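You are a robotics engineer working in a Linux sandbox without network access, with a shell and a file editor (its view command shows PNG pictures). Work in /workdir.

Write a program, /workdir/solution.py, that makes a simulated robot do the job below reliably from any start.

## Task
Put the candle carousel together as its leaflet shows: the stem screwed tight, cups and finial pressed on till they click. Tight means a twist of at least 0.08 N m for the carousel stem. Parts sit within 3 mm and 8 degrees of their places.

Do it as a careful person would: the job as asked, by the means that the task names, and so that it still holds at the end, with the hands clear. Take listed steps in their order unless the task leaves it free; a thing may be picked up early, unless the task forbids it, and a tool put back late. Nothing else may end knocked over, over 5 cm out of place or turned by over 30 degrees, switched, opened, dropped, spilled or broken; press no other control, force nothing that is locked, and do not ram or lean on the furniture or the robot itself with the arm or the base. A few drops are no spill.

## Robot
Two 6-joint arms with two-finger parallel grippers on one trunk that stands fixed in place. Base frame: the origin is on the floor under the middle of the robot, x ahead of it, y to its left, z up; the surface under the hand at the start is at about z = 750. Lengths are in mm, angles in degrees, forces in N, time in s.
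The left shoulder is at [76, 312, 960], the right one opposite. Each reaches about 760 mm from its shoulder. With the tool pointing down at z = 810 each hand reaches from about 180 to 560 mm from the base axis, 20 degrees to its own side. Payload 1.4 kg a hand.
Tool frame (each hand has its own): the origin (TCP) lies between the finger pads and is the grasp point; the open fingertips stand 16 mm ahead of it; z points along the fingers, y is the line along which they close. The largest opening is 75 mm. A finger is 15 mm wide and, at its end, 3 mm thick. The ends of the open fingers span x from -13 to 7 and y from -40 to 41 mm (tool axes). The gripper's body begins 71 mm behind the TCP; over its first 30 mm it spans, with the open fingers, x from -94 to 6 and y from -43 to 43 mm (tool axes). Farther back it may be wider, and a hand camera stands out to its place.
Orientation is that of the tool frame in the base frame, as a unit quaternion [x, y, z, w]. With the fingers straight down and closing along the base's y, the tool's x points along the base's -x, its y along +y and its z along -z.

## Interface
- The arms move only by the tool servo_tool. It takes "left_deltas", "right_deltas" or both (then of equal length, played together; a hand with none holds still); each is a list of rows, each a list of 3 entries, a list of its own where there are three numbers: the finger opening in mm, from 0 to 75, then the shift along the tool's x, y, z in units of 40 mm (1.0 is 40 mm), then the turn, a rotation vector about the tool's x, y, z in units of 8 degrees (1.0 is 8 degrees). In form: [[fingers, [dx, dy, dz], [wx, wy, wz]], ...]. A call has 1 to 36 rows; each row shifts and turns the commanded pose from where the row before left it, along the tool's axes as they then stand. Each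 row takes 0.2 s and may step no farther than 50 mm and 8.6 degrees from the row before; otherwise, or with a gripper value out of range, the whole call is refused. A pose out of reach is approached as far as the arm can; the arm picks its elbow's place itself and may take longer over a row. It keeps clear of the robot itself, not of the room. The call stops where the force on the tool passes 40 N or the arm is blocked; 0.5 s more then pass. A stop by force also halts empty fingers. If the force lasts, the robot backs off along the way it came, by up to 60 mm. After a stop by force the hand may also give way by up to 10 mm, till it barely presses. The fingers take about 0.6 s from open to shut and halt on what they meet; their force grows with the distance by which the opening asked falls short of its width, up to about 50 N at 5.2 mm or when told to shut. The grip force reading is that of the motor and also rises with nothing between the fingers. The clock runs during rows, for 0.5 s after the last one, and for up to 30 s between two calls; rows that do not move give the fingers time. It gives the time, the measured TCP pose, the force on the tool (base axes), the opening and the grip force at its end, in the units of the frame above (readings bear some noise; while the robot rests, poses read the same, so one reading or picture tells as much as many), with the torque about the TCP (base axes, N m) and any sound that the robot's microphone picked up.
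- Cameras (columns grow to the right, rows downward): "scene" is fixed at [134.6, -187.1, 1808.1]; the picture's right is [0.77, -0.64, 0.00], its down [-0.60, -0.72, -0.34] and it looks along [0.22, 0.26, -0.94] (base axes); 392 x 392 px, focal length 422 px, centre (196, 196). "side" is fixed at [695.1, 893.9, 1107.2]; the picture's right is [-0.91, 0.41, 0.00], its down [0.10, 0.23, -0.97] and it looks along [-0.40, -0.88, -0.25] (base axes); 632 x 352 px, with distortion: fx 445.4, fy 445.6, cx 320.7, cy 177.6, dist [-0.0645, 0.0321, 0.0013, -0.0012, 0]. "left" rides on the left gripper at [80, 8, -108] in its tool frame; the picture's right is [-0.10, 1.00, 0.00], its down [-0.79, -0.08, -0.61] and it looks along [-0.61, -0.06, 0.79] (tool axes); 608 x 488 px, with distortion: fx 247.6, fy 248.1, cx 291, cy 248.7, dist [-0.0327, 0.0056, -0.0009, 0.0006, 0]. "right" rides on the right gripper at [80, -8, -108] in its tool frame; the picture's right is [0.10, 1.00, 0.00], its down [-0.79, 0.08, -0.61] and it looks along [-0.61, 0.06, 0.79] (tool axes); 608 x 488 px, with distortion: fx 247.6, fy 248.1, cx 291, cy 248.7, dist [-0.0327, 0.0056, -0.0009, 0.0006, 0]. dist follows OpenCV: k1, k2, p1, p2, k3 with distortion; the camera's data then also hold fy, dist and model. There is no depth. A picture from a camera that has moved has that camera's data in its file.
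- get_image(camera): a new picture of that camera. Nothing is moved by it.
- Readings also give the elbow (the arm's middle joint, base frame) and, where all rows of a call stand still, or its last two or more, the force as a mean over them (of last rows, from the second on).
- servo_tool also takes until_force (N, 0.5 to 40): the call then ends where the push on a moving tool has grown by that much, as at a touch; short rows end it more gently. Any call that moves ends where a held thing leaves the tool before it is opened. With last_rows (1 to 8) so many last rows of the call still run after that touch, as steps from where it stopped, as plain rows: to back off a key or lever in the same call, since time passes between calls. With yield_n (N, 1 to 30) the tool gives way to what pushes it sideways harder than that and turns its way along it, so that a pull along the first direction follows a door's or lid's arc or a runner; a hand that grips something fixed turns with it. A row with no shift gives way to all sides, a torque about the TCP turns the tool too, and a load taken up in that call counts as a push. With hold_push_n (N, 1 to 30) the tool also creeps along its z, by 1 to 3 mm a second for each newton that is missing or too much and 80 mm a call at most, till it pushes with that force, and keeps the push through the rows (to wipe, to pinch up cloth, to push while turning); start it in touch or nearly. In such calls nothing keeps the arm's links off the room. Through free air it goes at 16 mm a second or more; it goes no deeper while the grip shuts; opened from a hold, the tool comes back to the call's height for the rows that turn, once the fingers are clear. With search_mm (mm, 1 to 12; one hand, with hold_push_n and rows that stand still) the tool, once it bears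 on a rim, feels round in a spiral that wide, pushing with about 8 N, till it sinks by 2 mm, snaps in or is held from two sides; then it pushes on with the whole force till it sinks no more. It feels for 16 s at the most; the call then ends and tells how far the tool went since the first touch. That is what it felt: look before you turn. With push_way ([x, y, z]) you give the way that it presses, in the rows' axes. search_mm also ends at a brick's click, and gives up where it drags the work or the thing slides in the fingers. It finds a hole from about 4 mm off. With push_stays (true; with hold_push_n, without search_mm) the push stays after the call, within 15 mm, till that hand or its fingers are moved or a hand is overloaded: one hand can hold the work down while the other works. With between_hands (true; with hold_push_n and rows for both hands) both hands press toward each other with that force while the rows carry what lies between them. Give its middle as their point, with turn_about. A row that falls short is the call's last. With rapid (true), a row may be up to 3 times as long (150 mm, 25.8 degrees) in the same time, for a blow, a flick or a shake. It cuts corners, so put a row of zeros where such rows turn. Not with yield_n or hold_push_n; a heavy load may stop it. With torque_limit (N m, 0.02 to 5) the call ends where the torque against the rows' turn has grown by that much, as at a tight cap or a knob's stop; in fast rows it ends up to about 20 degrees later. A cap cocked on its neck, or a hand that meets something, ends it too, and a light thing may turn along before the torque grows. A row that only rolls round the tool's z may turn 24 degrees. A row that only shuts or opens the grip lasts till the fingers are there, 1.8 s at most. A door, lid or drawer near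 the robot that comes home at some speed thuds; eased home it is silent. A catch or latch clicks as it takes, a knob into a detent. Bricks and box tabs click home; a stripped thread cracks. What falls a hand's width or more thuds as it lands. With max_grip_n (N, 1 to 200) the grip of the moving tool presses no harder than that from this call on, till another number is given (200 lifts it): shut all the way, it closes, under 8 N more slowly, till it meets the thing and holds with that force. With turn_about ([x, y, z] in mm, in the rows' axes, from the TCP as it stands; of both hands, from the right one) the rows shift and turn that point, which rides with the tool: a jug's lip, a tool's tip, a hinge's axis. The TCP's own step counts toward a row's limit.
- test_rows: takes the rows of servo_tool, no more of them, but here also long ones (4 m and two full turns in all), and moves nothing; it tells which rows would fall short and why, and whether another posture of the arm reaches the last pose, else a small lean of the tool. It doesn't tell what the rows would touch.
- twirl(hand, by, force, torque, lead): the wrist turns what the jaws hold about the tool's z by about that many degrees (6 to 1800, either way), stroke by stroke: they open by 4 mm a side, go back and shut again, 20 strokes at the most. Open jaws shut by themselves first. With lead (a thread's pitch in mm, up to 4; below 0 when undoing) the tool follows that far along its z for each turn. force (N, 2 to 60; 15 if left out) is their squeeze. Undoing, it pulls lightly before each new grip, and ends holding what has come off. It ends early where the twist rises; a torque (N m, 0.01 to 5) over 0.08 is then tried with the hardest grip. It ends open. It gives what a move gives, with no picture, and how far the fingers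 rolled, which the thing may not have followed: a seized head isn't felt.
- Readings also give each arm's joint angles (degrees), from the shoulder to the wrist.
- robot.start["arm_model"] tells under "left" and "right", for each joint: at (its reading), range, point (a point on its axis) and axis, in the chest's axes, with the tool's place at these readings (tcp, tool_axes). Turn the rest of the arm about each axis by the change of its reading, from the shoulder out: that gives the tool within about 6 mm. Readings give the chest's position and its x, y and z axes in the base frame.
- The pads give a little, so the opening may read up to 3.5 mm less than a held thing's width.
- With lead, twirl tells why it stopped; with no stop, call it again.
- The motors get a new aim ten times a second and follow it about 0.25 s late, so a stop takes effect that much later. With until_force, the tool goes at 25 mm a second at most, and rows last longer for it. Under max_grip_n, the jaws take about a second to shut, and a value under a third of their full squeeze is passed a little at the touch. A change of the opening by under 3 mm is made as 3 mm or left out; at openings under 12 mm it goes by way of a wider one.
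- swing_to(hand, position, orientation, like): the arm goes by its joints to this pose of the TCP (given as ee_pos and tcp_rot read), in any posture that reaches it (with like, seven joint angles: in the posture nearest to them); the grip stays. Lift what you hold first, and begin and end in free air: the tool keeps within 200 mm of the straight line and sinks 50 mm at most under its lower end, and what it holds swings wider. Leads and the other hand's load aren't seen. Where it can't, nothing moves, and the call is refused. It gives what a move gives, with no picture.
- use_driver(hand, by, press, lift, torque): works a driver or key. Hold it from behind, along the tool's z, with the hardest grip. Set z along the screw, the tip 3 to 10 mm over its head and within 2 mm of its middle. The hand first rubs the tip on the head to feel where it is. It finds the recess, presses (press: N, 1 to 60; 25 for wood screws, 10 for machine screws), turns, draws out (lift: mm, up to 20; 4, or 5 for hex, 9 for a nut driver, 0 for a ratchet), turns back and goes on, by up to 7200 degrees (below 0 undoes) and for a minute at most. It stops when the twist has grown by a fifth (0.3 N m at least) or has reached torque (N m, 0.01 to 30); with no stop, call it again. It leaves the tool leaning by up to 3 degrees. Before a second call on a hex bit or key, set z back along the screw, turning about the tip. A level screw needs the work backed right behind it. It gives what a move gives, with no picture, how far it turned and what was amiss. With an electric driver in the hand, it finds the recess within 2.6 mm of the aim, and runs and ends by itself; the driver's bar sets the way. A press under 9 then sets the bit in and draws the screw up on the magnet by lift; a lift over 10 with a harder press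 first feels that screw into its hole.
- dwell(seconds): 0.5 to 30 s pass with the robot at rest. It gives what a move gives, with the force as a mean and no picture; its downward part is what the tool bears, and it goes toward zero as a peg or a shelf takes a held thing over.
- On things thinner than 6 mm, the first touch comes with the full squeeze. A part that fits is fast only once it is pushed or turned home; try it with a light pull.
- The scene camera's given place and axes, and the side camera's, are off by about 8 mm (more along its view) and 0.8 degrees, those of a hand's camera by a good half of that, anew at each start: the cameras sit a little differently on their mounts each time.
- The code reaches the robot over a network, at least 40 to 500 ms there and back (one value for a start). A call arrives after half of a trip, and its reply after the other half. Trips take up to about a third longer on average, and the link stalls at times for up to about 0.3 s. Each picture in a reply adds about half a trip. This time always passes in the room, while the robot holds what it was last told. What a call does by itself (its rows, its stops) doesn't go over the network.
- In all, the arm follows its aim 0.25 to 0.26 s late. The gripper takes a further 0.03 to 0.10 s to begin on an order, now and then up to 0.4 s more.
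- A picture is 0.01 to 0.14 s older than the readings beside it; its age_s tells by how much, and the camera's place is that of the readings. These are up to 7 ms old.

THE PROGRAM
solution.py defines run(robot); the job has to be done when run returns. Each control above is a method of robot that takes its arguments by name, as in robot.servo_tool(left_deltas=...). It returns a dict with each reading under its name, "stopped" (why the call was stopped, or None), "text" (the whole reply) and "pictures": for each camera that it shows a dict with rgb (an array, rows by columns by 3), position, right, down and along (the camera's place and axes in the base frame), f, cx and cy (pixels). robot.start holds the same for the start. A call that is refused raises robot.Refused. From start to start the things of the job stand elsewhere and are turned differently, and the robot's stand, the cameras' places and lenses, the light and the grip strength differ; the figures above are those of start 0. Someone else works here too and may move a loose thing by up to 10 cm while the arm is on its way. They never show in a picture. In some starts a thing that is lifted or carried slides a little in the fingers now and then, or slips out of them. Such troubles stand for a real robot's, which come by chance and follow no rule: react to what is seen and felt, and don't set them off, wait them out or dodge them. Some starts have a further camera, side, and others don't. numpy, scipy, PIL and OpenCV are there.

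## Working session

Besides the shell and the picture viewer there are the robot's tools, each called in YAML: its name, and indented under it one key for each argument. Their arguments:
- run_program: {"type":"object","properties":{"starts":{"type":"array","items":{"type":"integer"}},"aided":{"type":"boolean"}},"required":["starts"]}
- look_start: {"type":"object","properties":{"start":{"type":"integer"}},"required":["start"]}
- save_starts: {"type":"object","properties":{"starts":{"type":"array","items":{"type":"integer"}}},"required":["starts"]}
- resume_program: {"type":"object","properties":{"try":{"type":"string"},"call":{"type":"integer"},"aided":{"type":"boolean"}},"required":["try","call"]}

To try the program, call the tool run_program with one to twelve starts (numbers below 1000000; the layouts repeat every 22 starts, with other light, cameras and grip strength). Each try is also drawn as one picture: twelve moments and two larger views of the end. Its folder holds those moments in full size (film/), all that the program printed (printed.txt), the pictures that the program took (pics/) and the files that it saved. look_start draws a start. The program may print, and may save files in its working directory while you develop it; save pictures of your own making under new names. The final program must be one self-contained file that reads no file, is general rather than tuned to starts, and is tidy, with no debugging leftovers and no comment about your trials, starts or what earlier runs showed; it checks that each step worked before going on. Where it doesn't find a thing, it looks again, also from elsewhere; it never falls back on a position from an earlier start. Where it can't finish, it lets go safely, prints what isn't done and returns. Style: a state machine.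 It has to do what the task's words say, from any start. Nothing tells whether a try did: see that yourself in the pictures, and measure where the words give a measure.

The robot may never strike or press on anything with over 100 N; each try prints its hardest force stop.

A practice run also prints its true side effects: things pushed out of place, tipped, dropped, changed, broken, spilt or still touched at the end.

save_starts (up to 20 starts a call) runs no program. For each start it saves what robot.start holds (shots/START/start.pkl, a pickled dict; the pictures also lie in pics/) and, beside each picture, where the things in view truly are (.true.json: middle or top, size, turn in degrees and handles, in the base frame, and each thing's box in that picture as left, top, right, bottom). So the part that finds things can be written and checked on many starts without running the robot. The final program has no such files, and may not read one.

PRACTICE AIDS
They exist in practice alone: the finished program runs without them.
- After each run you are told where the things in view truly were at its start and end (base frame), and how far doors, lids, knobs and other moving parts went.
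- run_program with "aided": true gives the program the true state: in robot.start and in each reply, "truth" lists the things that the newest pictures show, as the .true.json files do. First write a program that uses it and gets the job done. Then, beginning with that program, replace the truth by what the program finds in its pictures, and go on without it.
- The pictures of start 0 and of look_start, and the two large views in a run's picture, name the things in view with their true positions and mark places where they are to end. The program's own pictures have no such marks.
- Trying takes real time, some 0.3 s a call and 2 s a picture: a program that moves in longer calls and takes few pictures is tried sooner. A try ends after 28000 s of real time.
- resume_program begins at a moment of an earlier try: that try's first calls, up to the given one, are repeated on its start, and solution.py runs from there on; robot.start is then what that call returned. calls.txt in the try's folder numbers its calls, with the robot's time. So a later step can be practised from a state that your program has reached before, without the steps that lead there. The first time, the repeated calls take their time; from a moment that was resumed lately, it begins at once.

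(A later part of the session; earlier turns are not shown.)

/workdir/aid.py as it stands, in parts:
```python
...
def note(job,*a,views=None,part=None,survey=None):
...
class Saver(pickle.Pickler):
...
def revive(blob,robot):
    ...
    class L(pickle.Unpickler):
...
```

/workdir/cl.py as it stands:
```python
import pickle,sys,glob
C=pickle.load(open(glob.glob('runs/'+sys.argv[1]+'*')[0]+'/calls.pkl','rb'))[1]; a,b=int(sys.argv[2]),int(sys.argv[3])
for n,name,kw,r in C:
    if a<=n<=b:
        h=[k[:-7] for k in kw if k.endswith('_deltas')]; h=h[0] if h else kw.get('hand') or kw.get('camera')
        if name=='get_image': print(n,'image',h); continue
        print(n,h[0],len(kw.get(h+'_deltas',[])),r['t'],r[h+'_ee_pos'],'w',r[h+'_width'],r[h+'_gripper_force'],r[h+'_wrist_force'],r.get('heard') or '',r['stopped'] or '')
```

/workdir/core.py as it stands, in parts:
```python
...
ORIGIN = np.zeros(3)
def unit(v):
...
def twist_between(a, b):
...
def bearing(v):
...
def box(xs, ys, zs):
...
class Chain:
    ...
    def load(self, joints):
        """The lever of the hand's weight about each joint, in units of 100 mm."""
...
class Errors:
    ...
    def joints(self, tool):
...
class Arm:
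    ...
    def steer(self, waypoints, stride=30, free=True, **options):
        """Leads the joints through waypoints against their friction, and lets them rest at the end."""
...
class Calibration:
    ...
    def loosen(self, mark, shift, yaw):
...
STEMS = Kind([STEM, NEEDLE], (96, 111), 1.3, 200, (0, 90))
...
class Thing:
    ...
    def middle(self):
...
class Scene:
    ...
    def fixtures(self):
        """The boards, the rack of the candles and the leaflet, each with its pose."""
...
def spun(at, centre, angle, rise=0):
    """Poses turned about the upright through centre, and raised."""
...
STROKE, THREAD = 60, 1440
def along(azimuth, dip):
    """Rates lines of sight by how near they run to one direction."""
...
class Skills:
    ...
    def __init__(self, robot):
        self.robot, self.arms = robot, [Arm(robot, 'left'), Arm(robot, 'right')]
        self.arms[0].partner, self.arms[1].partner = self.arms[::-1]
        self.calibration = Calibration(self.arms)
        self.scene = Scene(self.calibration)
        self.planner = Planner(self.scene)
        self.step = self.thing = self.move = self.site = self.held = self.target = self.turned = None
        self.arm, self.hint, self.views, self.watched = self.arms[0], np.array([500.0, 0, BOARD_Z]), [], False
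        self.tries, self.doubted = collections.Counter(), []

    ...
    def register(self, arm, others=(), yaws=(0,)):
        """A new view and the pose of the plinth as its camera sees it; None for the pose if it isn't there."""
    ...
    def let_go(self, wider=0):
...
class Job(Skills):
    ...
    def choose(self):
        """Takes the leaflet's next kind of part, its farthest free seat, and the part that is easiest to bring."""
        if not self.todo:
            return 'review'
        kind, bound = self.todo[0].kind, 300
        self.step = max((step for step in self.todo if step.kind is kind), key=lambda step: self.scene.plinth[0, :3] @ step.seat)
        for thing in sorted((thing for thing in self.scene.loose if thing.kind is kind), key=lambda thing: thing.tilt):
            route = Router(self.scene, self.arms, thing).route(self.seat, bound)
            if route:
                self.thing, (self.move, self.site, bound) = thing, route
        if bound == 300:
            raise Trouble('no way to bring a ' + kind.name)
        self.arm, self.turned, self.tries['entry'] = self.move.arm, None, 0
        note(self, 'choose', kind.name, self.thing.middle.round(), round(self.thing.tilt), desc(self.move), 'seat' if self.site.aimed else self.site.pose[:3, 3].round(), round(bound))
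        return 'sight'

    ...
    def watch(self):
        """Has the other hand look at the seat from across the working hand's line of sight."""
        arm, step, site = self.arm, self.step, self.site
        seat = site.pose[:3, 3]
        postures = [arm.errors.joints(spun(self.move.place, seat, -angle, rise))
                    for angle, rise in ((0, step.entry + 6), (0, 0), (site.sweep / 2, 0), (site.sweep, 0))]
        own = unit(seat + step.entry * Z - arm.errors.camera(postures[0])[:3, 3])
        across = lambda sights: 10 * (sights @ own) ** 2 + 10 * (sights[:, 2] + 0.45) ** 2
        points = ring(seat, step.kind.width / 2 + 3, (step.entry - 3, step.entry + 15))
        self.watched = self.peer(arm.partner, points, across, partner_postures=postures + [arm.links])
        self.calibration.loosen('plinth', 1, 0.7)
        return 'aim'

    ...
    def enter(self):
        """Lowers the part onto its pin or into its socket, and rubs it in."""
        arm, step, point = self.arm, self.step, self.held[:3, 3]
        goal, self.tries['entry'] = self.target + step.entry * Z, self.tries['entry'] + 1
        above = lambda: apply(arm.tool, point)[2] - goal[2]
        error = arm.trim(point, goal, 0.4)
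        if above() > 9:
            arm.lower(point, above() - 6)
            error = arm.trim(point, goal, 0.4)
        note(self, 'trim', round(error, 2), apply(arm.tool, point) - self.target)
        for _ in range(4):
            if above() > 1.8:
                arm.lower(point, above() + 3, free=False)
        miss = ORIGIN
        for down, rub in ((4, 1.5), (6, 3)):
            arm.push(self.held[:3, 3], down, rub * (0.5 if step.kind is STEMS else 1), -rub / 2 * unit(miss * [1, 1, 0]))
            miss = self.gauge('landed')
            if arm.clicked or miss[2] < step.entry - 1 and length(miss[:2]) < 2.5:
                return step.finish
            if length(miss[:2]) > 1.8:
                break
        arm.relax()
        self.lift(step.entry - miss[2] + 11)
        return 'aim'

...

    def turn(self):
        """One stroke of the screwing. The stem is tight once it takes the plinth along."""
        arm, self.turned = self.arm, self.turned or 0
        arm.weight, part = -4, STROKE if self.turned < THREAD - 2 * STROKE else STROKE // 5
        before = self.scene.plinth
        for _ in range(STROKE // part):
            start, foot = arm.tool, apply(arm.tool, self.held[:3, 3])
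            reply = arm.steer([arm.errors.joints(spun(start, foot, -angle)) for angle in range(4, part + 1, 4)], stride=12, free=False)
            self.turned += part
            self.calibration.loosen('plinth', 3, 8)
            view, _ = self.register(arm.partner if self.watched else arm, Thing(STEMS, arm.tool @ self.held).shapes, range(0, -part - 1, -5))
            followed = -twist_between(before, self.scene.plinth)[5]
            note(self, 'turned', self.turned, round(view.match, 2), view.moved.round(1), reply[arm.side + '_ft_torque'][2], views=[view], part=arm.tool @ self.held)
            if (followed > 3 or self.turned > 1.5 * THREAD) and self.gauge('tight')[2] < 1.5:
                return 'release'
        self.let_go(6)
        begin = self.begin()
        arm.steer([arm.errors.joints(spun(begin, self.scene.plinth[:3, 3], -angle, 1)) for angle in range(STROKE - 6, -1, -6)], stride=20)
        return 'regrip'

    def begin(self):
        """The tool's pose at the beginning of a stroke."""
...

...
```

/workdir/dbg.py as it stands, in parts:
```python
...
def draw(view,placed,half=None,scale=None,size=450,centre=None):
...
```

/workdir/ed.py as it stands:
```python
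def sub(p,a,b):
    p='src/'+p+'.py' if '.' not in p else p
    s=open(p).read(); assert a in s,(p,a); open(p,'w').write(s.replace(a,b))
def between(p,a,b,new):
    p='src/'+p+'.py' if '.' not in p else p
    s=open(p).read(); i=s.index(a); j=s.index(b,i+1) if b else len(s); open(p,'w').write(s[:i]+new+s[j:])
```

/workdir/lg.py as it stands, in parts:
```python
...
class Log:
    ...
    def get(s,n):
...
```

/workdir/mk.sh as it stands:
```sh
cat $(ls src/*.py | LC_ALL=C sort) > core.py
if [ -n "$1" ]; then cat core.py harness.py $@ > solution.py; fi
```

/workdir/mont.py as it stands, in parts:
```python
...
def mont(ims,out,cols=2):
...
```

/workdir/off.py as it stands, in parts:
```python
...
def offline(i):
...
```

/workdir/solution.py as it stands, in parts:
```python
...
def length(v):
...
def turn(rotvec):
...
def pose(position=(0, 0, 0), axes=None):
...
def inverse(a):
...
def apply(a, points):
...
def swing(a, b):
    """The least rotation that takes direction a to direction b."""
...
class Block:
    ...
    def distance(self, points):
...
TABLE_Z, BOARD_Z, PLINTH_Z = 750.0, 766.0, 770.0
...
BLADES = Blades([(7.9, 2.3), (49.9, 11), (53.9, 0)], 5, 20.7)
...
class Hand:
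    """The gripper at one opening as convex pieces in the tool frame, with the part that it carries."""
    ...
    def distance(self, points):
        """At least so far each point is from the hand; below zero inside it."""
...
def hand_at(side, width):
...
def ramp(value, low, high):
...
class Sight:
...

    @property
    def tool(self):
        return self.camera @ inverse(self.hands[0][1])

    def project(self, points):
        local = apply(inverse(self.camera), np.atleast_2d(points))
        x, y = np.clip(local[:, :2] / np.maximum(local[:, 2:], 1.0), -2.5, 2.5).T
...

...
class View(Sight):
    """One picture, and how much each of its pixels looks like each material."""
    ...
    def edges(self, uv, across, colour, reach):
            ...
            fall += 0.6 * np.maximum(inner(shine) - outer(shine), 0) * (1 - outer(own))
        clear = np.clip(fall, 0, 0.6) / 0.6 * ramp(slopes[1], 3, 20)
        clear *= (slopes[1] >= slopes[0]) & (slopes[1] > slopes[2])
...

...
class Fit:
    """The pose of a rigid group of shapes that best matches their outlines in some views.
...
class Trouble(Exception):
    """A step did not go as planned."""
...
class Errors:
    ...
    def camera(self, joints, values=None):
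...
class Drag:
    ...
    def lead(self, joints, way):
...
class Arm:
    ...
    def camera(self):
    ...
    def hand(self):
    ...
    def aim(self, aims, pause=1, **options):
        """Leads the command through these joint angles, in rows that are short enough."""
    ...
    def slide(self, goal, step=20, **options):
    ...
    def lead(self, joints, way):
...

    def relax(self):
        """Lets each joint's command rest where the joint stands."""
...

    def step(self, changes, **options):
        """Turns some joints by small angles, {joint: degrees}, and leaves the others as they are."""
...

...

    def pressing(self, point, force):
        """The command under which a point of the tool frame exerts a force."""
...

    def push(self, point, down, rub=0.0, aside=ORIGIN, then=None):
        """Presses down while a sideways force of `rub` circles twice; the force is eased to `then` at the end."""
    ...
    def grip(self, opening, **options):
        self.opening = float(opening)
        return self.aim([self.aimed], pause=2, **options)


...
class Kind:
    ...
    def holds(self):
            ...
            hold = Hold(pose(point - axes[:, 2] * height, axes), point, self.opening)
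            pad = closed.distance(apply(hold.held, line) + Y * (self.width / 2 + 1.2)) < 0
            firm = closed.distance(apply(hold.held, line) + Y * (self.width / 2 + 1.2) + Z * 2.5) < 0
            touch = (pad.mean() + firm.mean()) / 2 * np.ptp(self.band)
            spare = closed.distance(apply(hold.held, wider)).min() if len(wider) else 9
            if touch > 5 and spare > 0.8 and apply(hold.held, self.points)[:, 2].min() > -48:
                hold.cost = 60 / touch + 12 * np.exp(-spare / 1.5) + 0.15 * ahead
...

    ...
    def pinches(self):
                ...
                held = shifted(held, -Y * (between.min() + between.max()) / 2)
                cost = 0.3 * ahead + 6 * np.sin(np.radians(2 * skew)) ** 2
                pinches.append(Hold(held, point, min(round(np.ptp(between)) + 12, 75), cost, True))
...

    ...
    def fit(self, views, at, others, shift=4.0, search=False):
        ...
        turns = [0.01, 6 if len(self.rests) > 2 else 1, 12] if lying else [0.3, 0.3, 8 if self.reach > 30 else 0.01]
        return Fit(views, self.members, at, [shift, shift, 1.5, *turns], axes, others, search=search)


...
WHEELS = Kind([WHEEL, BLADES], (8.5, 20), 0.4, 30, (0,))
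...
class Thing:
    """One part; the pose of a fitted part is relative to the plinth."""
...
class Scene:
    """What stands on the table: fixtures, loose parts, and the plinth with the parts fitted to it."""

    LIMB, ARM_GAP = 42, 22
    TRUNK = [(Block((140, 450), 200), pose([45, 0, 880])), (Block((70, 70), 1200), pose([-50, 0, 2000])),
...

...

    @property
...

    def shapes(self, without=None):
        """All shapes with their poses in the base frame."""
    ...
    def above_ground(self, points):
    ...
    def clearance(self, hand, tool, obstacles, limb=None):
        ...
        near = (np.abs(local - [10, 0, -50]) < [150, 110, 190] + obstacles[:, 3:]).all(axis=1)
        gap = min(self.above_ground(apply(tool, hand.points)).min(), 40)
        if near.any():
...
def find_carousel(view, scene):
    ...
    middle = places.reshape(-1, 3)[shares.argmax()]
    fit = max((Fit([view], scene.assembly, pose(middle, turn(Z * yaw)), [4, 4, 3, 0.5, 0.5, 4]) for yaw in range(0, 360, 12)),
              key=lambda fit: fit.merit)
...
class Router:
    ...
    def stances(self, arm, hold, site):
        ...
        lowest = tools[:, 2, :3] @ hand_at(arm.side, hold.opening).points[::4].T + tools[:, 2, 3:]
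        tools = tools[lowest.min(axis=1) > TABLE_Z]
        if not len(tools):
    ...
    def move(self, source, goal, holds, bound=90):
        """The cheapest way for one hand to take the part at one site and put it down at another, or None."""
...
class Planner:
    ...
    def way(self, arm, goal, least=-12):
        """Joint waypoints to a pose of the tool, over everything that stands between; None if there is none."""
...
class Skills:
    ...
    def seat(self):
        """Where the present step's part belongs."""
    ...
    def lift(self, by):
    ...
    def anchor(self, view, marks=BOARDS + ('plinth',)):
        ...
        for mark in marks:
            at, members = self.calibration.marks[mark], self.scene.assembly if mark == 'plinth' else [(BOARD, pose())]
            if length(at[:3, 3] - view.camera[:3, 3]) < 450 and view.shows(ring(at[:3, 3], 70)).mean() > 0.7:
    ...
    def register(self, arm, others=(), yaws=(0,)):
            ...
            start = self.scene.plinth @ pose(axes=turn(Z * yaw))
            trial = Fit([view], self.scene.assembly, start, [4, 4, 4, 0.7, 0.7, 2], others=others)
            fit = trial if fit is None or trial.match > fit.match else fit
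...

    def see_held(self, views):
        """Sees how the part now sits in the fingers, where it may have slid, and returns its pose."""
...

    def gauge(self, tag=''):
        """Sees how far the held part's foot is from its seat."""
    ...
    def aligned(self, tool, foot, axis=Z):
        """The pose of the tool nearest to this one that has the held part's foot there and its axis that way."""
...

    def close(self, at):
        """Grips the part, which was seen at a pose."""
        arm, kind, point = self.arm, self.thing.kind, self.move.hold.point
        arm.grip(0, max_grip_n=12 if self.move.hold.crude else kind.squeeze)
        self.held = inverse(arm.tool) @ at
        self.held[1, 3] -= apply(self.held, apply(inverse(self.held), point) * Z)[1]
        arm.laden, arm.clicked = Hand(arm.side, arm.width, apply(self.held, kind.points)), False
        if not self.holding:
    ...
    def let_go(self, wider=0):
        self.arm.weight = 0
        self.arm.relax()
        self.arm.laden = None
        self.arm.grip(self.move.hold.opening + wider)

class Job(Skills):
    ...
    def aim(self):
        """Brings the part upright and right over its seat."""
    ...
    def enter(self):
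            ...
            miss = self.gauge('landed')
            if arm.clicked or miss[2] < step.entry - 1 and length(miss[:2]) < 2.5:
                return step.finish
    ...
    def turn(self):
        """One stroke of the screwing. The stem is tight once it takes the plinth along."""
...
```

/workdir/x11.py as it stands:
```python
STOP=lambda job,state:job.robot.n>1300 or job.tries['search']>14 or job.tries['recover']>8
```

```bash
cd /workdir; cat > e2.py <<'E'
from ed import *
sub('c_vision','''        clear = np.clip(fall, 0, 0.6)''','''        if colour in ('red', 'green', 'brass'):
            fall += 0.4 * ramp(outer(rgb[..., 1]) - inner(rgb[..., 1]), 60, 140) * ramp(inner(rgb[..., 1]), 90, 50)
        clear = np.clip(fall, 0, 0.6)''')
between('h_job','    def see_held','    def gauge','''    def centred(self, held):
        """The pose in the fingers nearest to this one that has the part's axis midway between the pads."""
        gripped = apply(inverse(held), self.move.hold.point) * Z
        axes = swing(held[:3, 2], held[:3, 2] * [1, 0, 1]) @ held[:3, :3]
        return pose(apply(held, gripped) * [1, 0, 1] - axes @ gripped, axes)

    def see_held(self, views):
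        """Sees how the part now sits in the fingers, where it may have slid, and returns its pose."""
        kind, tool, point, others = self.thing.kind, views[0].tool, self.move.hold.point, self.scene.shapes()

        def fit_from(angle, play):
            at = tool @ pose(point, turn(Y * angle)) @ pose(-point) @ self.centred(self.held)
            axes = np.c_[np.cross(tool[:3, 1], at[:3, 2]), tool[:3, 1], at[:3, 2]]
            return Fit(views, kind.members, at, [play, 0.5, play, 0.7, play, play if kind is WHEELS else 0.01], axes, others)

        fit = fit_from(0, 2.5)
        if fit.merit < 0.5:
            slid = max((fit_from(angle, 5) for angle in range(-48, 49, 12)), key=lambda each: each.merit)
            fit = slid if slid.merit > fit.merit + 0.08 else fit
        self.merit = fit.merit
        if fit.merit < 0.22 or not self.holding:
            raise Trouble('the ' + kind.name + ' is not seen in the fingers')
        self.held = inverse(tool) @ fit.pose
        self.arm.laden = Hand(self.arm.side, self.arm.width, apply(self.held, kind.points))
        return fit.pose

''')
between('h_job','    def close(self','        arm.laden, arm.clicked','''    def close(self, at):
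        """Grips the part, which was seen at a pose."""
        arm, kind, crude = self.arm, self.thing.kind, self.move.hold.crude
        arm.grip(0, max_grip_n=12 if crude else kind.squeeze)
        self.held = inverse(arm.tool) @ at if crude else self.centred(inverse(arm.tool) @ at)
''')
sub('h_job','''        self.arm.relax()
        self.arm.laden = None
''','''        self.arm.relax()
        self.arm.laden = None
''')
between('d_arm','    def relax','    def step','''    def relax(self, **options):
        """Lets each joint's command rest where the joint stands."""
        return self.aim([self.joints + self.lead(self.joints, 0)], pause=2, **options)

''')
sub('d_arm',"return self.aim([self.aimed], pause=2, **options)","return self.relax(**options)")
sub('f_scene','''    def shapes(self, without=None):''','''    @property
    def features(self):
        """The shapes on the plinth that tell its pose; the wheel's blades turn freely."""
        return [(shape, at) for shape, at in self.assembly if shape is not BLADES]

    def shapes(self, without=None):''')
sub('h_job',"trial = Fit([view], self.scene.assembly, start","trial = Fit([view], self.scene.features, start")
sub('h_job',"self.scene.assembly if mark == 'plinth'","self.scene.features if mark == 'plinth'")
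sub('fz_find',"Fit([view], scene.assembly, pose(middle","Fit([view], scene.features, pose(middle")
sub('h_job',"if arm.clicked or miss[2] < step.entry - 1 and length(miss[:2]) < 2.5:","if arm.clicked or miss[2] < step.entry - 1.8 and length(miss[:2]) < 3.5:")
between('h_job','''        arm.relax()
        self.lift(step.entry''','    def press','''        return self.back_off(miss)

    def back_off(self, miss):
        """Lifts a part that has not gone in, to aim it anew."""
        self.arm.relax()
        self.lift(self.step.entry - miss[2] + 11)
        return 'aim'

    def sink(self):
        """Lowers a part that fits loosely all the way."""
        arm = self.arm
        for rub in (0, 1, 2):
            arm.slide(self.aligned(arm.tool, self.target - 3 * Z), step=3, free=False)
            arm.push(self.held[:3, 3], 3, rub)
            miss = self.gauge('sunk')
            if length(miss[:2]) > 4:
                break
            if miss[2] < 2 + rub:
                return 'release'
        return self.back_off(miss)

''')
sub('f_scene',"gap = min(self.above_ground(apply(tool, hand.points)).min(), 40)","gap = min(self.above_ground(apply(tool, hand.points) + self.GRAZE * Z).min(), 40)")
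sub('f_scene',"LIMB, ARM_GAP = 42, 22","LIMB, ARM_GAP, GRAZE = 42, 22, 1.5")
sub('g_plan',"lowest.min(axis=1) > TABLE_Z]","lowest.min(axis=1) > TABLE_Z - Scene.GRAZE]")
between('f_scene',"            pad = closed.distance","            spare = closed","""            pad = apply(hold.held, line) + Y * (self.width / 2 + 1.2)
            touch = np.ptp(self.band) * np.mean([closed.distance(pad + short * Z) < 0 for short in (0, 2, 4)])
""")
sub('f_scene',"if touch > 5 and","if touch > 4 and")
sub('f_scene',"cost = 0.3 * ahead + 6 *","cost = 2.5 * (ahead - 9) + 6 *")
sub('f_scene',"[shift, shift, 1.5, *turns]","[shift, shift, 2, *turns]")
E
python e2.py; sh mk.sh aid.py x11.py; export OMP_NUM_THREADS=1; cat > t56.py <<'E'
import sys,glob,pickle
from lg import *
import solution as S
run=sys.argv[1]; L=Log(run); ims=[]
for n in map(int,sys.argv[2:]):
    blob=[e for e in L.snaps if e.get('n',1e9)<=n and e['state'] in('watch','carry')][-1]; J=S.revive(blob['job'],None)
    _,tag,V,kind,part,plinth,fitted=L.notes[n]
    J.calibration.marks['plinth']=plinth
    views=[]
    for p,cam,hands in V:
        v=S.View({**p,'rgb':cv2.imread(L.files[p['k']])[...,::-1]},cam); v.hands=[(S.hand_at(sd,round(w)),m) for sd,w,m in hands]; views.append(v)
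        fit=S.Fit([v],J.scene.features,plinth,[4,4,4,.7,.7,2],others=S.Thing(J.thing.kind,part).shapes); v.camera=plinth@inverse(fit.pose)@v.camera; print(round(fit.match,2),end=' ')
    J.held=inverse(views[0].tool)@part; J.arm.width=J.thing.kind.width-1
    at=J.see_held(views); print(n,tag,round(J.merit,2),'old',(part[:3,3]-J.seat.pose[:3,3]).round(1),'new',(at[:3,3]-apply(plinth,[l for l in S.LEAFLET if l is J.step][0].seat)).round(1),(at[:2,2]*57).round(1))
    for v in views: ims.append(draw(v,S.Thing(J.thing.kind,at).shapes+J.scene.shapes(),half=40*250/length(at[:3,3]-v.camera[:3,3]),centre=v.project(at[:3,3]+8*Z)[0],size=400))
mont(ims[:16],'v1.png',4)
E
python t56.py 032_start66 987 999 1021 1042 1064 935 945 949; python t56.py 032_start58 748 757 761 769 >&2; python t56.py 032_start66 987 999 1021 1042 1064 945 >/dev/null
```

```text
0.82 0.51 987 hover 0.42 old [-0.2  6.5 22.4] new [ 1.9  5.5 21.8] [ 0.6 -0.2]
0.74 0.49 999 landed 0.48 old [5.8 3.9 1.3] new [8.7 3.1 0.1] [-1.2 -0.8]
0.79 0.51 1021 landed 0.51 old [ 3.5  0.5 11.6] new [ 6.2 -1.1 10.6] [-0.4  0.7]
0.82 0.51 1042 landed 0.49 old [-4.2  4.4  4.7] new [ 1.  -0.1  2.8] [ 2.7 -1.9]
0.76 0.52 1064 landed 0.59 old [0.1 1.1 1.1] new [0.1 0.6 0.8] [0.9 0.8]
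0.73 0.59 935 landed 0.45 old [ 2.7 -0.9 29.1] new [ 2.7 -1.4 30.3] [-0.8  2. ]
0.73 0.59 945 landed 0.52 old [-0.7 -1.9 16.5] new [-0.4 -1.  17.7] [1.6 3.2]
0.78 0.55 949 sunk 0.4 old [ 1.1 -1.4 -2.8] new [ 0.9 -0.3 -0.6] [0.2 0.9]0.74 0.78 748 hover 0.37 old [ 1.1  2.6 35.6] new [ 0.2  3.1 37.7] [-1.7  0.3]
0.75 0.76 757 landed 0.42 old [-2.7  0.8 15.4] new [-3.1  1.5 17.8] [-0.9  1. ]
0.74 0.74 761 hover 0.36 old [-4.3  1.4 38.2] new [-3.7  1.5 39.9] [-1.2  0.5]
0.75 0.77 769 landed 0.4 old [ 1.9 -0.2 27.5] new [ 1.2  0.3 29.9] [-0.7  0.3]
```

View /workdir/v1.png

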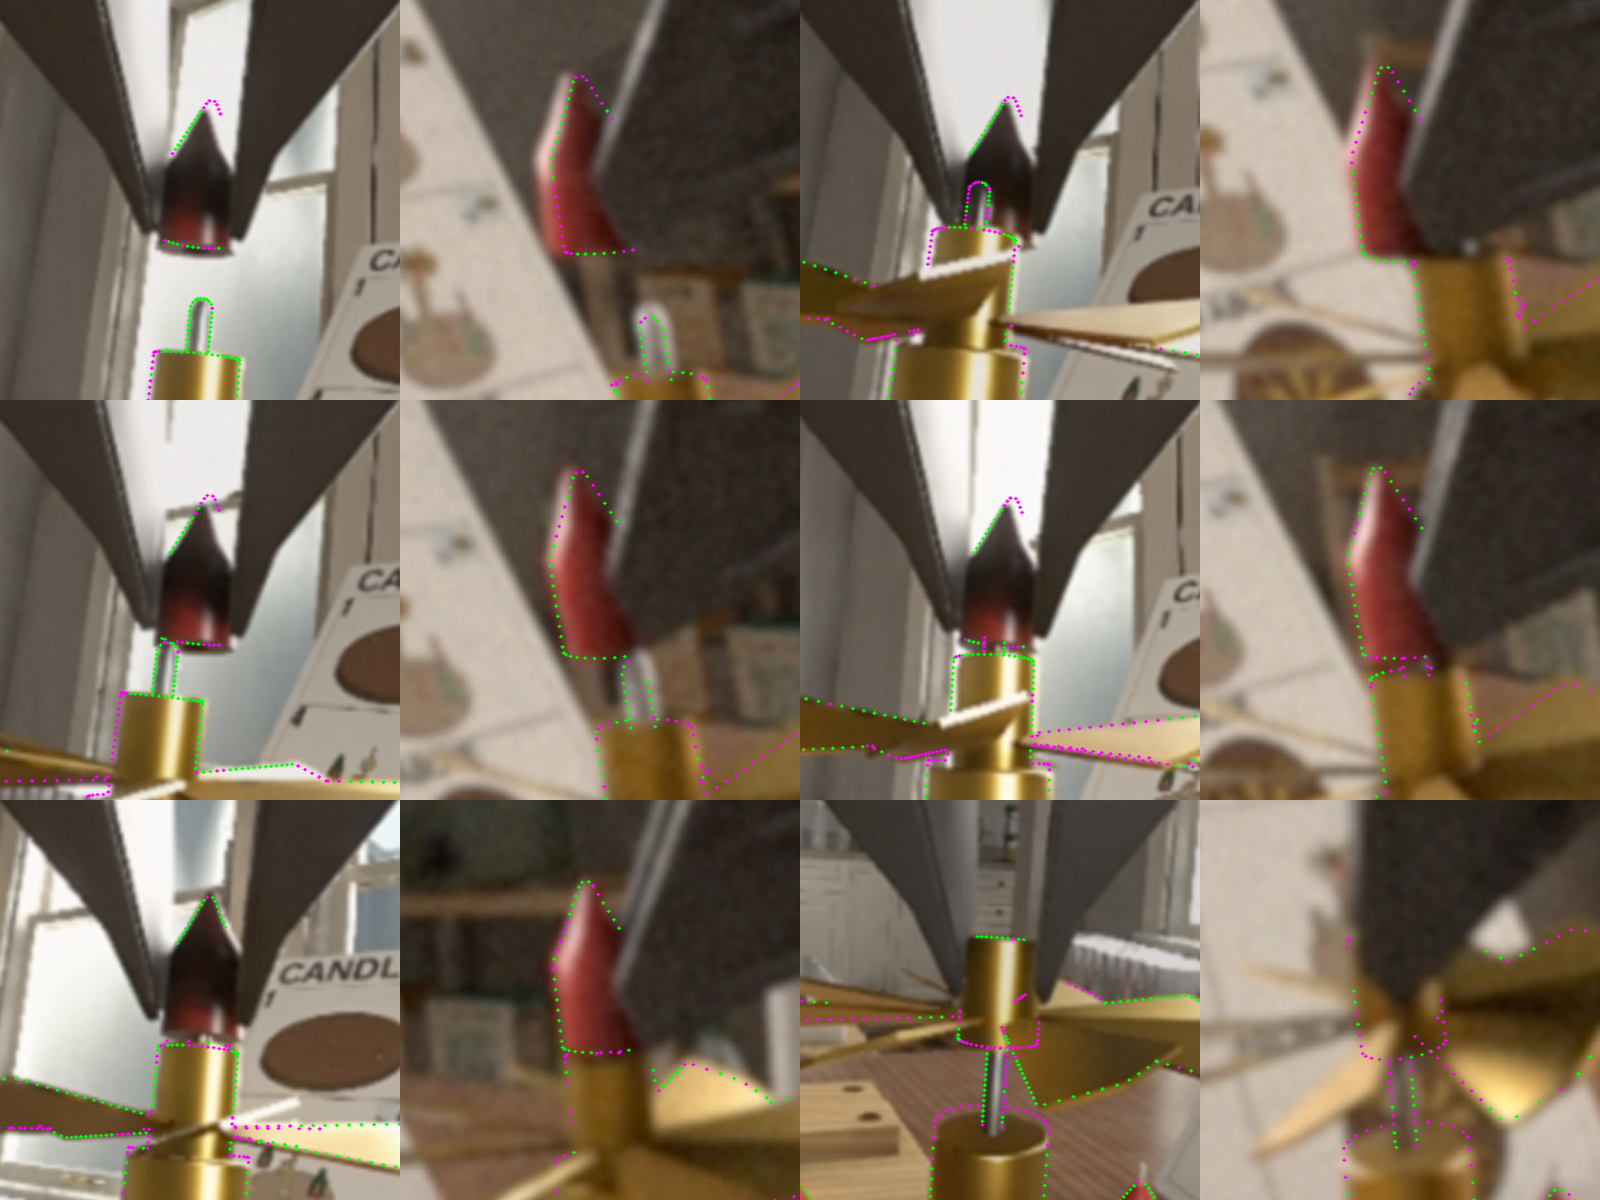

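```bash
cd /workdir; cat > st.py <<'E'
import sys,glob,re,collections,numpy as np
np.set_printoptions(precision=2,suppress=True,linewidth=200)
S=collections.defaultdict(list); ent=collections.defaultdict(list)
num=lambda s:[float(x) for x in s.split()]
for d in sorted(sum([glob.glob('runs/%s*'%a) for a in sys.argv[1:]],[])):
    kind=None; n=0; last=None
    for l in open(d+'/out.txt'):
        m=re.match(r'\d+ choose (\w+)',l)
        if m: kind=m[1]; n=0
        if ' trim ' in l: n+=1
        m=re.match(r'\d+ (landed|sunk|tight) m \[(.*?)\] miss \[(.*?)\]',l)
        if m: last=num(m[3])+[num(m[2])[-1]]
        if re.match(r'\d+ > (sink|press)',l) : S[kind,'in'].append(last); ent[kind].append(n)
        if re.match(r'\d+ > release',l) and kind in('tree','candle','vane','stem'): S[kind,'home'].append(last)
        m=re.match(r'\d+ check (\w+)\D* (\S+) (\d+) \[(.*?)\]',l)
        if m and float(m[2])>.2: S[m[1],'check'].append(num(m[4])[:3]+[float(m[2])])
        m=re.match(r'\d+ press (\d+).*snap',l)
        if m: S[kind,'snap'].append([int(m[1])])
for k in sorted(S): a=np.array(S[k]); print(k,len(a),a.mean(0),a.std(0),a.min(0),a.max(0))
print({k:np.bincount(v) for k,v in ent.items()})
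E
python st.py 032; grep -h -B8 ' tight ' runs/032_*/out.txt | grep 'turned' | awk '{print $1,$3,$(NF-11),$(NF-10),$(NF-9),$NF}' | tr '\n' ';' | cut -c1-1500
```

```text
('candle', 'check') 44 [ 0.3  -0.36  0.41  0.8 ] [0.56 0.69 1.03 0.06] [-0.7  -2.2  -1.    0.57] [2.1  0.8  4.6  0.89]
('candle', 'home') 24 [0.33 0.15 0.84 0.69] [0.62 0.73 0.71 0.07] [-0.9  -1.25 -0.45  0.53] [1.51 1.73 1.99 0.8 ]
('candle', 'in') 24 [-0.4   0.58  6.    0.71] [0.67 0.68 2.93 0.07] [-1.49 -0.66  0.77  0.58] [ 1.15  1.93 12.12  0.82]
('cup', 'in') 24 [-0.3   0.22  1.22  0.54] [0.33 0.42 0.43 0.15] [-1.18 -0.84  0.61  0.27] [0.42 0.85 2.37 0.89]
('cup', 'snap') 24 [16.83] [1.4] [13] [21]
('finial', 'in') 5 [-0.13  0.26  2.01  0.58] [0.24 0.41 0.53 0.08] [-0.5  -0.02  1.11  0.48] [0.18 1.06 2.75 0.7 ]
('finial', 'snap') 5 [14.6] [1.96] [13] [17]
('stem', 'home') 6 [ 0.35  0.2  -0.78  0.68] [0.32 0.19 0.35 0.04] [ 0.03 -0.08 -1.36  0.65] [ 0.92  0.52 -0.25  0.74]
('tree', 'check') 22 [ 0.17 -0.37  0.09  0.7 ] [0.3  0.51 0.77 0.06] [-0.3  -1.6  -1.4   0.53] [0.9 0.3 2.1 0.8]
('tree', 'home') 12 [0.05 0.01 0.2  0.52] [0.55 0.4  0.63 0.1 ] [-1.11 -0.46 -1.01  0.34] [0.66 0.86 1.8  0.7 ]
('tree', 'in') 12 [-0.79 -0.08  5.22  0.5 ] [0.28 0.48 2.98 0.1 ] [-1.34 -0.98 -0.03  0.36] [-0.1   0.67  9.49  0.7 ]
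('vane', 'check') 5 [-0.06 -0.82 -0.46  0.48] [0.27 0.73 0.67 0.04] [-0.6  -2.   -1.8   0.43] [ 0.1  -0.   -0.1   0.56]
('vane', 'home') 6 [ 1.98 -2.17  1.03  0.49] [4.39 1.51 6.76 0.07] [-0.89 -5.41 -2.25  0.37] [11.72 -0.7  16.15  0.56]
('vane', 'in') 6 [-0.17 -1.42 19.24  0.5 ] [1.   0.77 4.17 0.06] [-1.06 -2.23 16.09  0.37] [ 1.91 -0.21 27.96  0.58]
{'cup': array([ 0, 23,  1]), 'tree': array([ 0, 11,  0,  1]), 'candle': array([ 0, 17,  6,  0,  1]), 'vane': array([0, 3, 3]), 'finial': array([0, 3, 1, 0, 1])}
274 1416 ] 0.0 T -92;276 1428 ] 0.0 T -92;278 1440 ] 0.03 T -92;286 1452 -0.1] 0.08 T -92;288 1464 -0.1] 0.23 T -92;290 1476 -0.8] 0.42 T -93;292 1488 -1.5] 0.23 T -94;294 1500 -0.9] 0.37 T -95;318 1596 -0.5] 0.17 T -86;320 1608 -0.2] 0.29 T -86;322 1620 -0.3] 0.21 T -86;333 1632 -0.7] 0.3 T -87;335 1644 ] 0.3 T -87;337 1656 -1.9] 0.3 T -89;339 1668 -0.1] 0.21 T -89;341 1680 -1.3] 0.25 T -90;263 1404 ] 0.04 T 95;265 1416 -0.1] 0.02 T 95;267 1428 ] 0.03 T 95;269 1440 ] 0.11 T 95;276 1452 ] 0.32 T 95;278 1464 -1.5] 0.16 T 94;280 1476 -0.2] 0.32 T 93;282 1488 -3.7] 0.39 T 90;284 1380 ] -0.02 T 87;294 1392 ] 0.03 T 87;296 1404 ] 0.02 T 87;298 1416 ] 0.02 T 87;300 1428 -0.] 0.04 T 87;302 1440 -0.1] 0.08 T 87;310 1452 -0.4] 0.37 T 86;312 1464 -3.5] 0.18 T 83;346 1620 -0.7] 0.25 T 175;354 1632 -0.4] 0.2 T 175;356 1644 -0.8] 0.06 T 174;358 1656 ] 0.3 T 174;360 1668 ] 0.11 T 174;362 1680 -1.1] 0.23 T 173;369 1692 -0.4] 0.26 T 173;371 1704 -4.5] 0.15 T 168;385 1716 ] 0.26 T -96;387 1728 -1.3] 0.49 T -97;389 1740 -0.3] 0.22 T -97;404 1752 0.2] 0.16 T -97;406 1764 -0.2] 0.36 T -97;408 1776 -0.8] 0.31 T -98;410 1788 -1.3] 0.4 T -99;412 1800 -6.8] 0.38 T -106;
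```

```bash
cd /workdir; for s in 66 58; do grep ' turned 1[4-8]' runs/032_start$s/out.txt | sed 's/  */ /g' | awk '{s=$0; sub(/.*\] /,"",s); match($0,/\] -?[0-9.]+ T/); t=substr($0,RSTART+2,RLENGTH-4); match($0,/\] -?[0-9]+ [0-9]+ P/); y=substr($0,RSTART+2,RLENGTH-4); printf "%s t%s s%s p%s; ",$3,t,y,s}'; echo; done; export OMP_NUM_THREADS=1; python cl.py 032_start66 380 404
```

```text
180 t0.02 s-179 0 p-90; 1404 t0.03 s42 0 p-90; 1416 t0.02 s30 0 p-90; 1428 t0.03 s18 0 p-90; 1440 t0.13 s7 0 p-90; 1452 t0.28 s-1 0 p-90; 1464 t0.23 s-1 0 p-90; 1476 t0.38 s-1 0 p-91; 1488 t0.23 s-3 0 p-92; 1500 t0.3 s-3 0 p-92; 1512 t0.31 s-3 0 p-92; 1524 t0.15 s-3 0 p-92; 1536 t0.43 s-3 0 p-92; 1548 t0.16 s-3 0 p-93; 1560 t0.34 s-4 0 p-93; 1572 t0.28 s-4 0 p-93; 1584 t0.23 s-4 0 p-93; 1596 t0.29 s-4 0 p-93; 1608 t0.12 s-5 0 p-94; 1620 t0.32 s-5 0 p-95; 1632 t0.29 s-5 0 p-95; 1644 t0.25 s-5 0 p-95; 1656 t0.33 s-6 0 p-95; 1668 t0.09 s-6 0 p-96; 1680 t0.26 s-6 0 p-96; 1692 t0.3 s-6 0 p-96; 1704 t0.38 s-6 0 p-96; 1716 t0.26 s-6 0 p-96; 1728 t0.49 s-8 0 p-97; 1740 t0.22 s-8 0 p-97; 1752 t0.16 s-8 0 p-97; 1764 t0.36 s-8 0 p-97; 1776 t0.31 s-9 0 p-98; 1788 t0.4 s-10 0 p-99; 1800 t0.38 s-17 0 p-106; 
180 t0.03 s162 0 p-178; 1404 t0.04 s26 0 p-178; 1416 t0.0 s14 0 p-178; 1428 t0.05 s3 0 p-178; 1440 t0.01 s-9 0 p-178; 1452 t0.16 s-19 0 p-178; 1464 t0.18 s-19 0 p-178; 1476 t0.11 s-20 0 p-178; 1488 t0.23 s-20 0 p-178; 1500 t0.13 s-21 0 p-180; 1512 t0.25 s-22 0 p180; 1524 t0.17 s-22 0 p179; 1536 t0.28 s-23 0 p179; 1548 t0.22 s-23 0 p179; 1560 t0.34 s-24 0 p178; 1572 t0.25 s-24 0 p177; 1584 t0.12 s-25 0 p177; 1596 t0.3 s-25 0 p177; 1608 t0.11 s-25 0 p176; 1620 t0.25 s-26 0 p175; 1632 t0.2 s-26 0 p175; 1644 t0.06 s-27 0 p174; 1656 t0.3 s-27 0 p174; 1668 t0.11 s-27 0 p174; 1680 t0.23 s-28 0 p173; 1692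 t0.26 s-29 0 p173; 1704 t0.15 s-33 0 p168; 
380 r 8 852.3 [487.5, 42.4, 869.8] w 22.9 49.9 [-0.9, -2.6, 4.2]  
381 image left
382 r 8 855.3 [487.8, 42.7, 868.6] w 22.9 50.2 [-0.7, -2.2, 3.4]  
383 image left
384 r 8 858.4 [488.7, 42.9, 868.4] w 22.9 49.8 [0.9, -0.3, 5.3]  
385 image left
386 r 8 861.4 [488.8, 43.9, 868.0] w 22.9 49.8 [-1.1, -2.6, 3.8]  
387 image left
388 r 8 864.4 [490.0, 43.9, 868.3] w 22.9 50.4 [1.5, -1.2, 4.3]  
389 image left
390 r 3 866.4 [491.0, 44.0, 868.9] w 22.9 50.2 [-1.1, -0.4, 1.4]  
391 r 3 868.0 [491.2, 44.0, 868.9] w 40.9 0.0 [-1.3, -1.3, -0.6]  
392 r 0 869.1 [491.2, 43.8, 869.0] w 40.9 0.1 [0.8, -0.1, 0.4]  
393 r 24 874.7 [489.3, 42.1, 872.8] w 40.9 0.0 [-2.2, -0.9, -0.1]  
394 image right
395 r 2 876.6 [488.7, 42.2, 869.8] w 40.9 0.1 [-0.8, -1.3, -0.3]  
396 r 2 877.8 [488.0, 42.9, 870.0] w 40.9 0.1 [-0.4, 0.1, -1.0]  
397 r 2 879.0 [487.9, 42.9, 870.0] w 40.9 0.1 [0.5, 0.4, 0.6]  
398 r 2 880.3 [488.0, 42.7, 870.1] w 40.9 0.1 [0.2, 0.0, 0.8]  
399 r 2 881.5 [488.0, 42.9, 870.2] w 40.9 0.0 [-0.2, -0.9, -0.8]  
400 r 2 882.8 [488.3, 42.7, 870.2] w 40.9 0.0 [-1.1, -1.1, -0.8]  
401 r 2 884.0 [488.5, 42.7, 870.3] w 40.9 0.0 [-2.3, -1.2, -0.5]  
402 r 3 885.7 [488.3, 42.8, 870.1] w 22.9 50.0 [-2.6, -1.6, -0.2]  
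403 r 8 888.2 [487.5, 44.1, 868.4] w 22.9 50.3 [0.7, -0.3, 5.3]  
404 image left
```

```bash
cd /workdir; cat > e3.py <<'E'
from ed import *
between('h_job','    def turn(self)','        self.let_go(6)','''    def turn(self):
        """One stroke of the screwing, in short steps once the thread is nearly used up."""
        arm, self.turned = self.arm, self.turned or 0
        arm.weight, part = -4, STROKE if self.turned < THREAD - 2 * STROKE else STROKE // 5
        for _ in range(STROKE // part):
            start, foot, before = arm.tool, apply(arm.tool, self.held[:3, 3]), self.scene.plinth
            reply = arm.steer([arm.errors.joints(spun(start, foot, -angle)) for angle in range(4, part + 1, 4)], stride=12, free=False)
            self.turned += part
            self.calibration.loosen('plinth', 3, 8)
            view, _ = self.register(arm.partner if self.watched else arm, Thing(STEMS, arm.tool @ self.held).shapes, range(0, -part - 1, -5))
            self.twists.append((reply[arm.side + '_ft_torque'][2], -twist_between(before, self.scene.plinth)[5]))
            note(self, 'turned', self.turned, round(view.match, 2), np.array(self.twists[-1]), views=[view], part=arm.tool @ self.held)
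            if self.tight() and self.gauge('tight')[2] < 1.5:
                return 'release'
''')
sub('h_job','''    def begin(self):''','''    def tight(self):
        """Whether the stem resists with twice the twist that is asked for, or takes the plinth along."""
        torques, follows = np.transpose(self.twists)
        if self.turned <= THREAD - 2 * STROKE:
            return follows[-1] > 6
        return torques[-4:].mean() - np.median(torques[:20]) > 0.16 or follows[-8:].sum() > 3 or self.turned > 1.5 * THREAD

    def begin(self):''')
sub('h_job',"self.arm, self.turned, self.tries['entry'] = self.move.arm, None, 0","self.arm, self.turned, self.twists, self.misses, self.tries['entry'] = self.move.arm, None, [], [], 0")
sub('h_job',"self.tries, self.doubted = collections.Counter(), []","self.tries, self.doubted, self.twists, self.misses = collections.Counter(), [], [], []")
sub('h_job','''        goal, self.tries['entry'] = self.target + step.entry * Z, self.tries['entry'] + 1
''','''        bet, self.tries['entry'] = self.bet(), self.tries['entry'] + 1
        goal = self.target + bet + step.entry * Z
''')
sub('h_job','''        miss = ORIGIN
        for down''','''        miss = bet
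        for down''')
sub('h_job',"-rub / 2 * unit(miss * [1, 1, 0]))","rub / 2 * unit((bet - miss) * [1, 1, 0]))")
sub('h_job',"if length(miss[:2]) > 1.8:","if length((bet - miss)[:2]) > 1.8:")
sub('h_job','''        self.arm.relax()
        self.lift(self.step.entry - miss[2] + 11)
        return 'aim'
''','''        self.misses.append(miss)
        self.arm.relax()
        self.lift(self.step.entry - miss[2] + 11)
        return 'aim' if len(self.misses) % 3 else 'watch'

    def bet(self):
        """The likeliest true place of the seat beside the seen one, after the landings that did not go in."""
        spots = box(*[np.arange(-3, 3.1, 0.5)] * 2, [0])
        chances = np.exp(-(spots ** 2).sum(axis=1) / 5)
        for miss in self.misses:
            chances *= 1 - 0.6 * np.exp(-((spots - miss)[:, :2] ** 2).sum(axis=1) / 1.2)
        return spots[chances.argmax()]
''')
sub('h_job','''        across = lambda sights: 10 * (sights @ own) ** 2 + 10 * (sights[:, 2] + 0.45) ** 2
''','''        tried = unit(seat - arm.partner.camera[:3, 3]) * bool(self.misses)
        across = lambda sights: 10 * (sights @ own) ** 2 + 10 * (sights[:, 2] + 0.45) ** 2 + 8 * ramp(sights @ tried, 0.9, 1)
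''')
E
python e3.py; sh mk.sh aid.py x11.py; export OMP_NUM_THREADS=1; (python t25.py 7 1 > t25a.txt & python t25.py 12 0 > t25b.txt; wait); cat t25a.txt t25b.txt
```

```text
7 [506. 104.] | stem r c5 l-50 a2 29/50>71/50 | cup l c21 l-19 a10 0/19>-18/20 | cup l c14 l0 a7 0/0>0/0 | cup T63 r c28 l19 a13 93/44>-28/20 | **FAIL cup 4s T113 | tree r c11 l-50 a10 19/50>51/50 4s | tree T89 r c15 l-119 a13 -12/30>135/29 14s RELAY T90 | tree T90 l c20 l39 a13 -45/50>-88/39 | vane l c18 l-50 a10 -28/50>1/50 4s | fini T89 r c61 l59 a13 55/29>-18/60 20s
1 [497.  44.] | stem r c5 l-39 a2 19/40>62/39 | cup r c27 l-39 a10 49/40>52/40 | cup l c16 l0 a7 0/0>0/0 | cup l c13 l-9 a7 0/9>-97/10 | cup l c13 l0 a7 0/0>0/0 | tree r c12 l-50 a10 19/50>52/50 8s | tree l c14 l-50 a10 -49/50>-47/50 | vane r c19 l-50 a10 10/50>52/50 3s | finiCRUDE T89 r c32 l82 a13 3/9>44/9 13s RELAY T90 | fini T90 l c45 l-59 a13 89/30>-27/60
12 [554. -53.] | stem r c5 l-39 a2 -10/39>50/39 | cup T57 r c35 l-50 a10 41/17>40/49 | cup l c25 l-39 a10 0/39>-39/39 | **FAIL cup 0s | **FAIL cup 0s | tree T90 r c18 l39 a13 10/50>-80/39 10s RELAY T0 | tree r c12 l-29 a10 50/29>0/29 4s | **FAIL tree 0s | vane r c18 l-50 a10 12/50>0/49 | **FAIL finial 2s T90
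0 [498.  55.] | stem r c5 l-50 a2 -10/49>70/49 | cup r c25 l-39 a10 50/39>50/39 3s | cup l c15 l9 a7 90/9>-89/10 | cup l c13 l-9 a7 9/9>-99/10 | cup l c12 l0 a7 0/0>0/0 | tree r c12 l-50 a10 9/50>50/49 5s | tree T90 l c42 l-59 a13 -24/36>-29/60 | vane l c18 l-50 a10 -49/49>0/49 3s | fini T89 r c51 l-70 a13 -52/22>50/69
```

```bash
cd /workdir; export OMP_NUM_THREADS=1; cat > t57.py <<'E'
from off import *
import sys
ims=[]
for i in map(int,sys.argv[1:]):
    J=offline(i); S=J.scene; im=np.full((800,800,3),255,np.uint8)
    P=lambda p:(int(400-(p[1]-S.plinth[1,3])*1.0),int(800-(p[0]-150)*1.2/1.2-100))
    P=lambda p:(int(400-(p[1]-S.plinth[1,3])*1.0),int(850-p[0]))
    for b,at in S.fixtures[:3]:
        c=apply(at,[(b.low[0],b.low[1],0),(b.low[0],b.high[1],0),(b.high[0],b.high[1],0),(b.high[0],b.low[1],0)]); cv2.polylines(im,[np.array([P(p) for p in c])],True,(0,120,200))
    cv2.circle(im,P(S.plinth[:3,3]),92,(0,0,120))
    for t in S.loose:
        for p in apply(t.pose,t.kind.points): cv2.circle(im,P(p),0,(0,0,0) if t.tilt<10 else (0,0,255))
        if t.tilt>10: print(i,t.kind.name,t.middle.round(),round(t.tilt),round(bearing(t.pose[:3,2])))
    ims.append(cv2.resize(im[150:600],None,fx=2,fy=2,interpolation=cv2.INTER_NEAREST))
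    for t in json.load(open(glob.glob(f'shots/{i}/pics/*scene.true.json')[0])):
        if t.get('tilt',0)>10 or 'plinth' in t['name'] or 'board' in t['name']: print('  T',t['name'],np.round(t['centre']),t['yaw'],t.get('tilt'))
mont(ims,'v1.png',1)
E
python t57.py 7 12
```

```text
7 tree [ 595. -134.  763.] 90 -13
7 cup [490. 226. 763.] 113 -77
7 cup [419. 233. 764.] 64 -82
7 finial [ 483. -180.  775.] 90 -125Traceback (most recent call last):
  File "/workdir/t57.py", line 16, in <module>
    if t.get('tilt',0)>10 or 'plinth' in t['name'] or 'board' in t['name']: print('  T',t['name'],np.round(t['centre']),t['yaw'],t.get('tilt'))
       ^^^^^
AttributeError: 'str' object has no attribute 'get'
```

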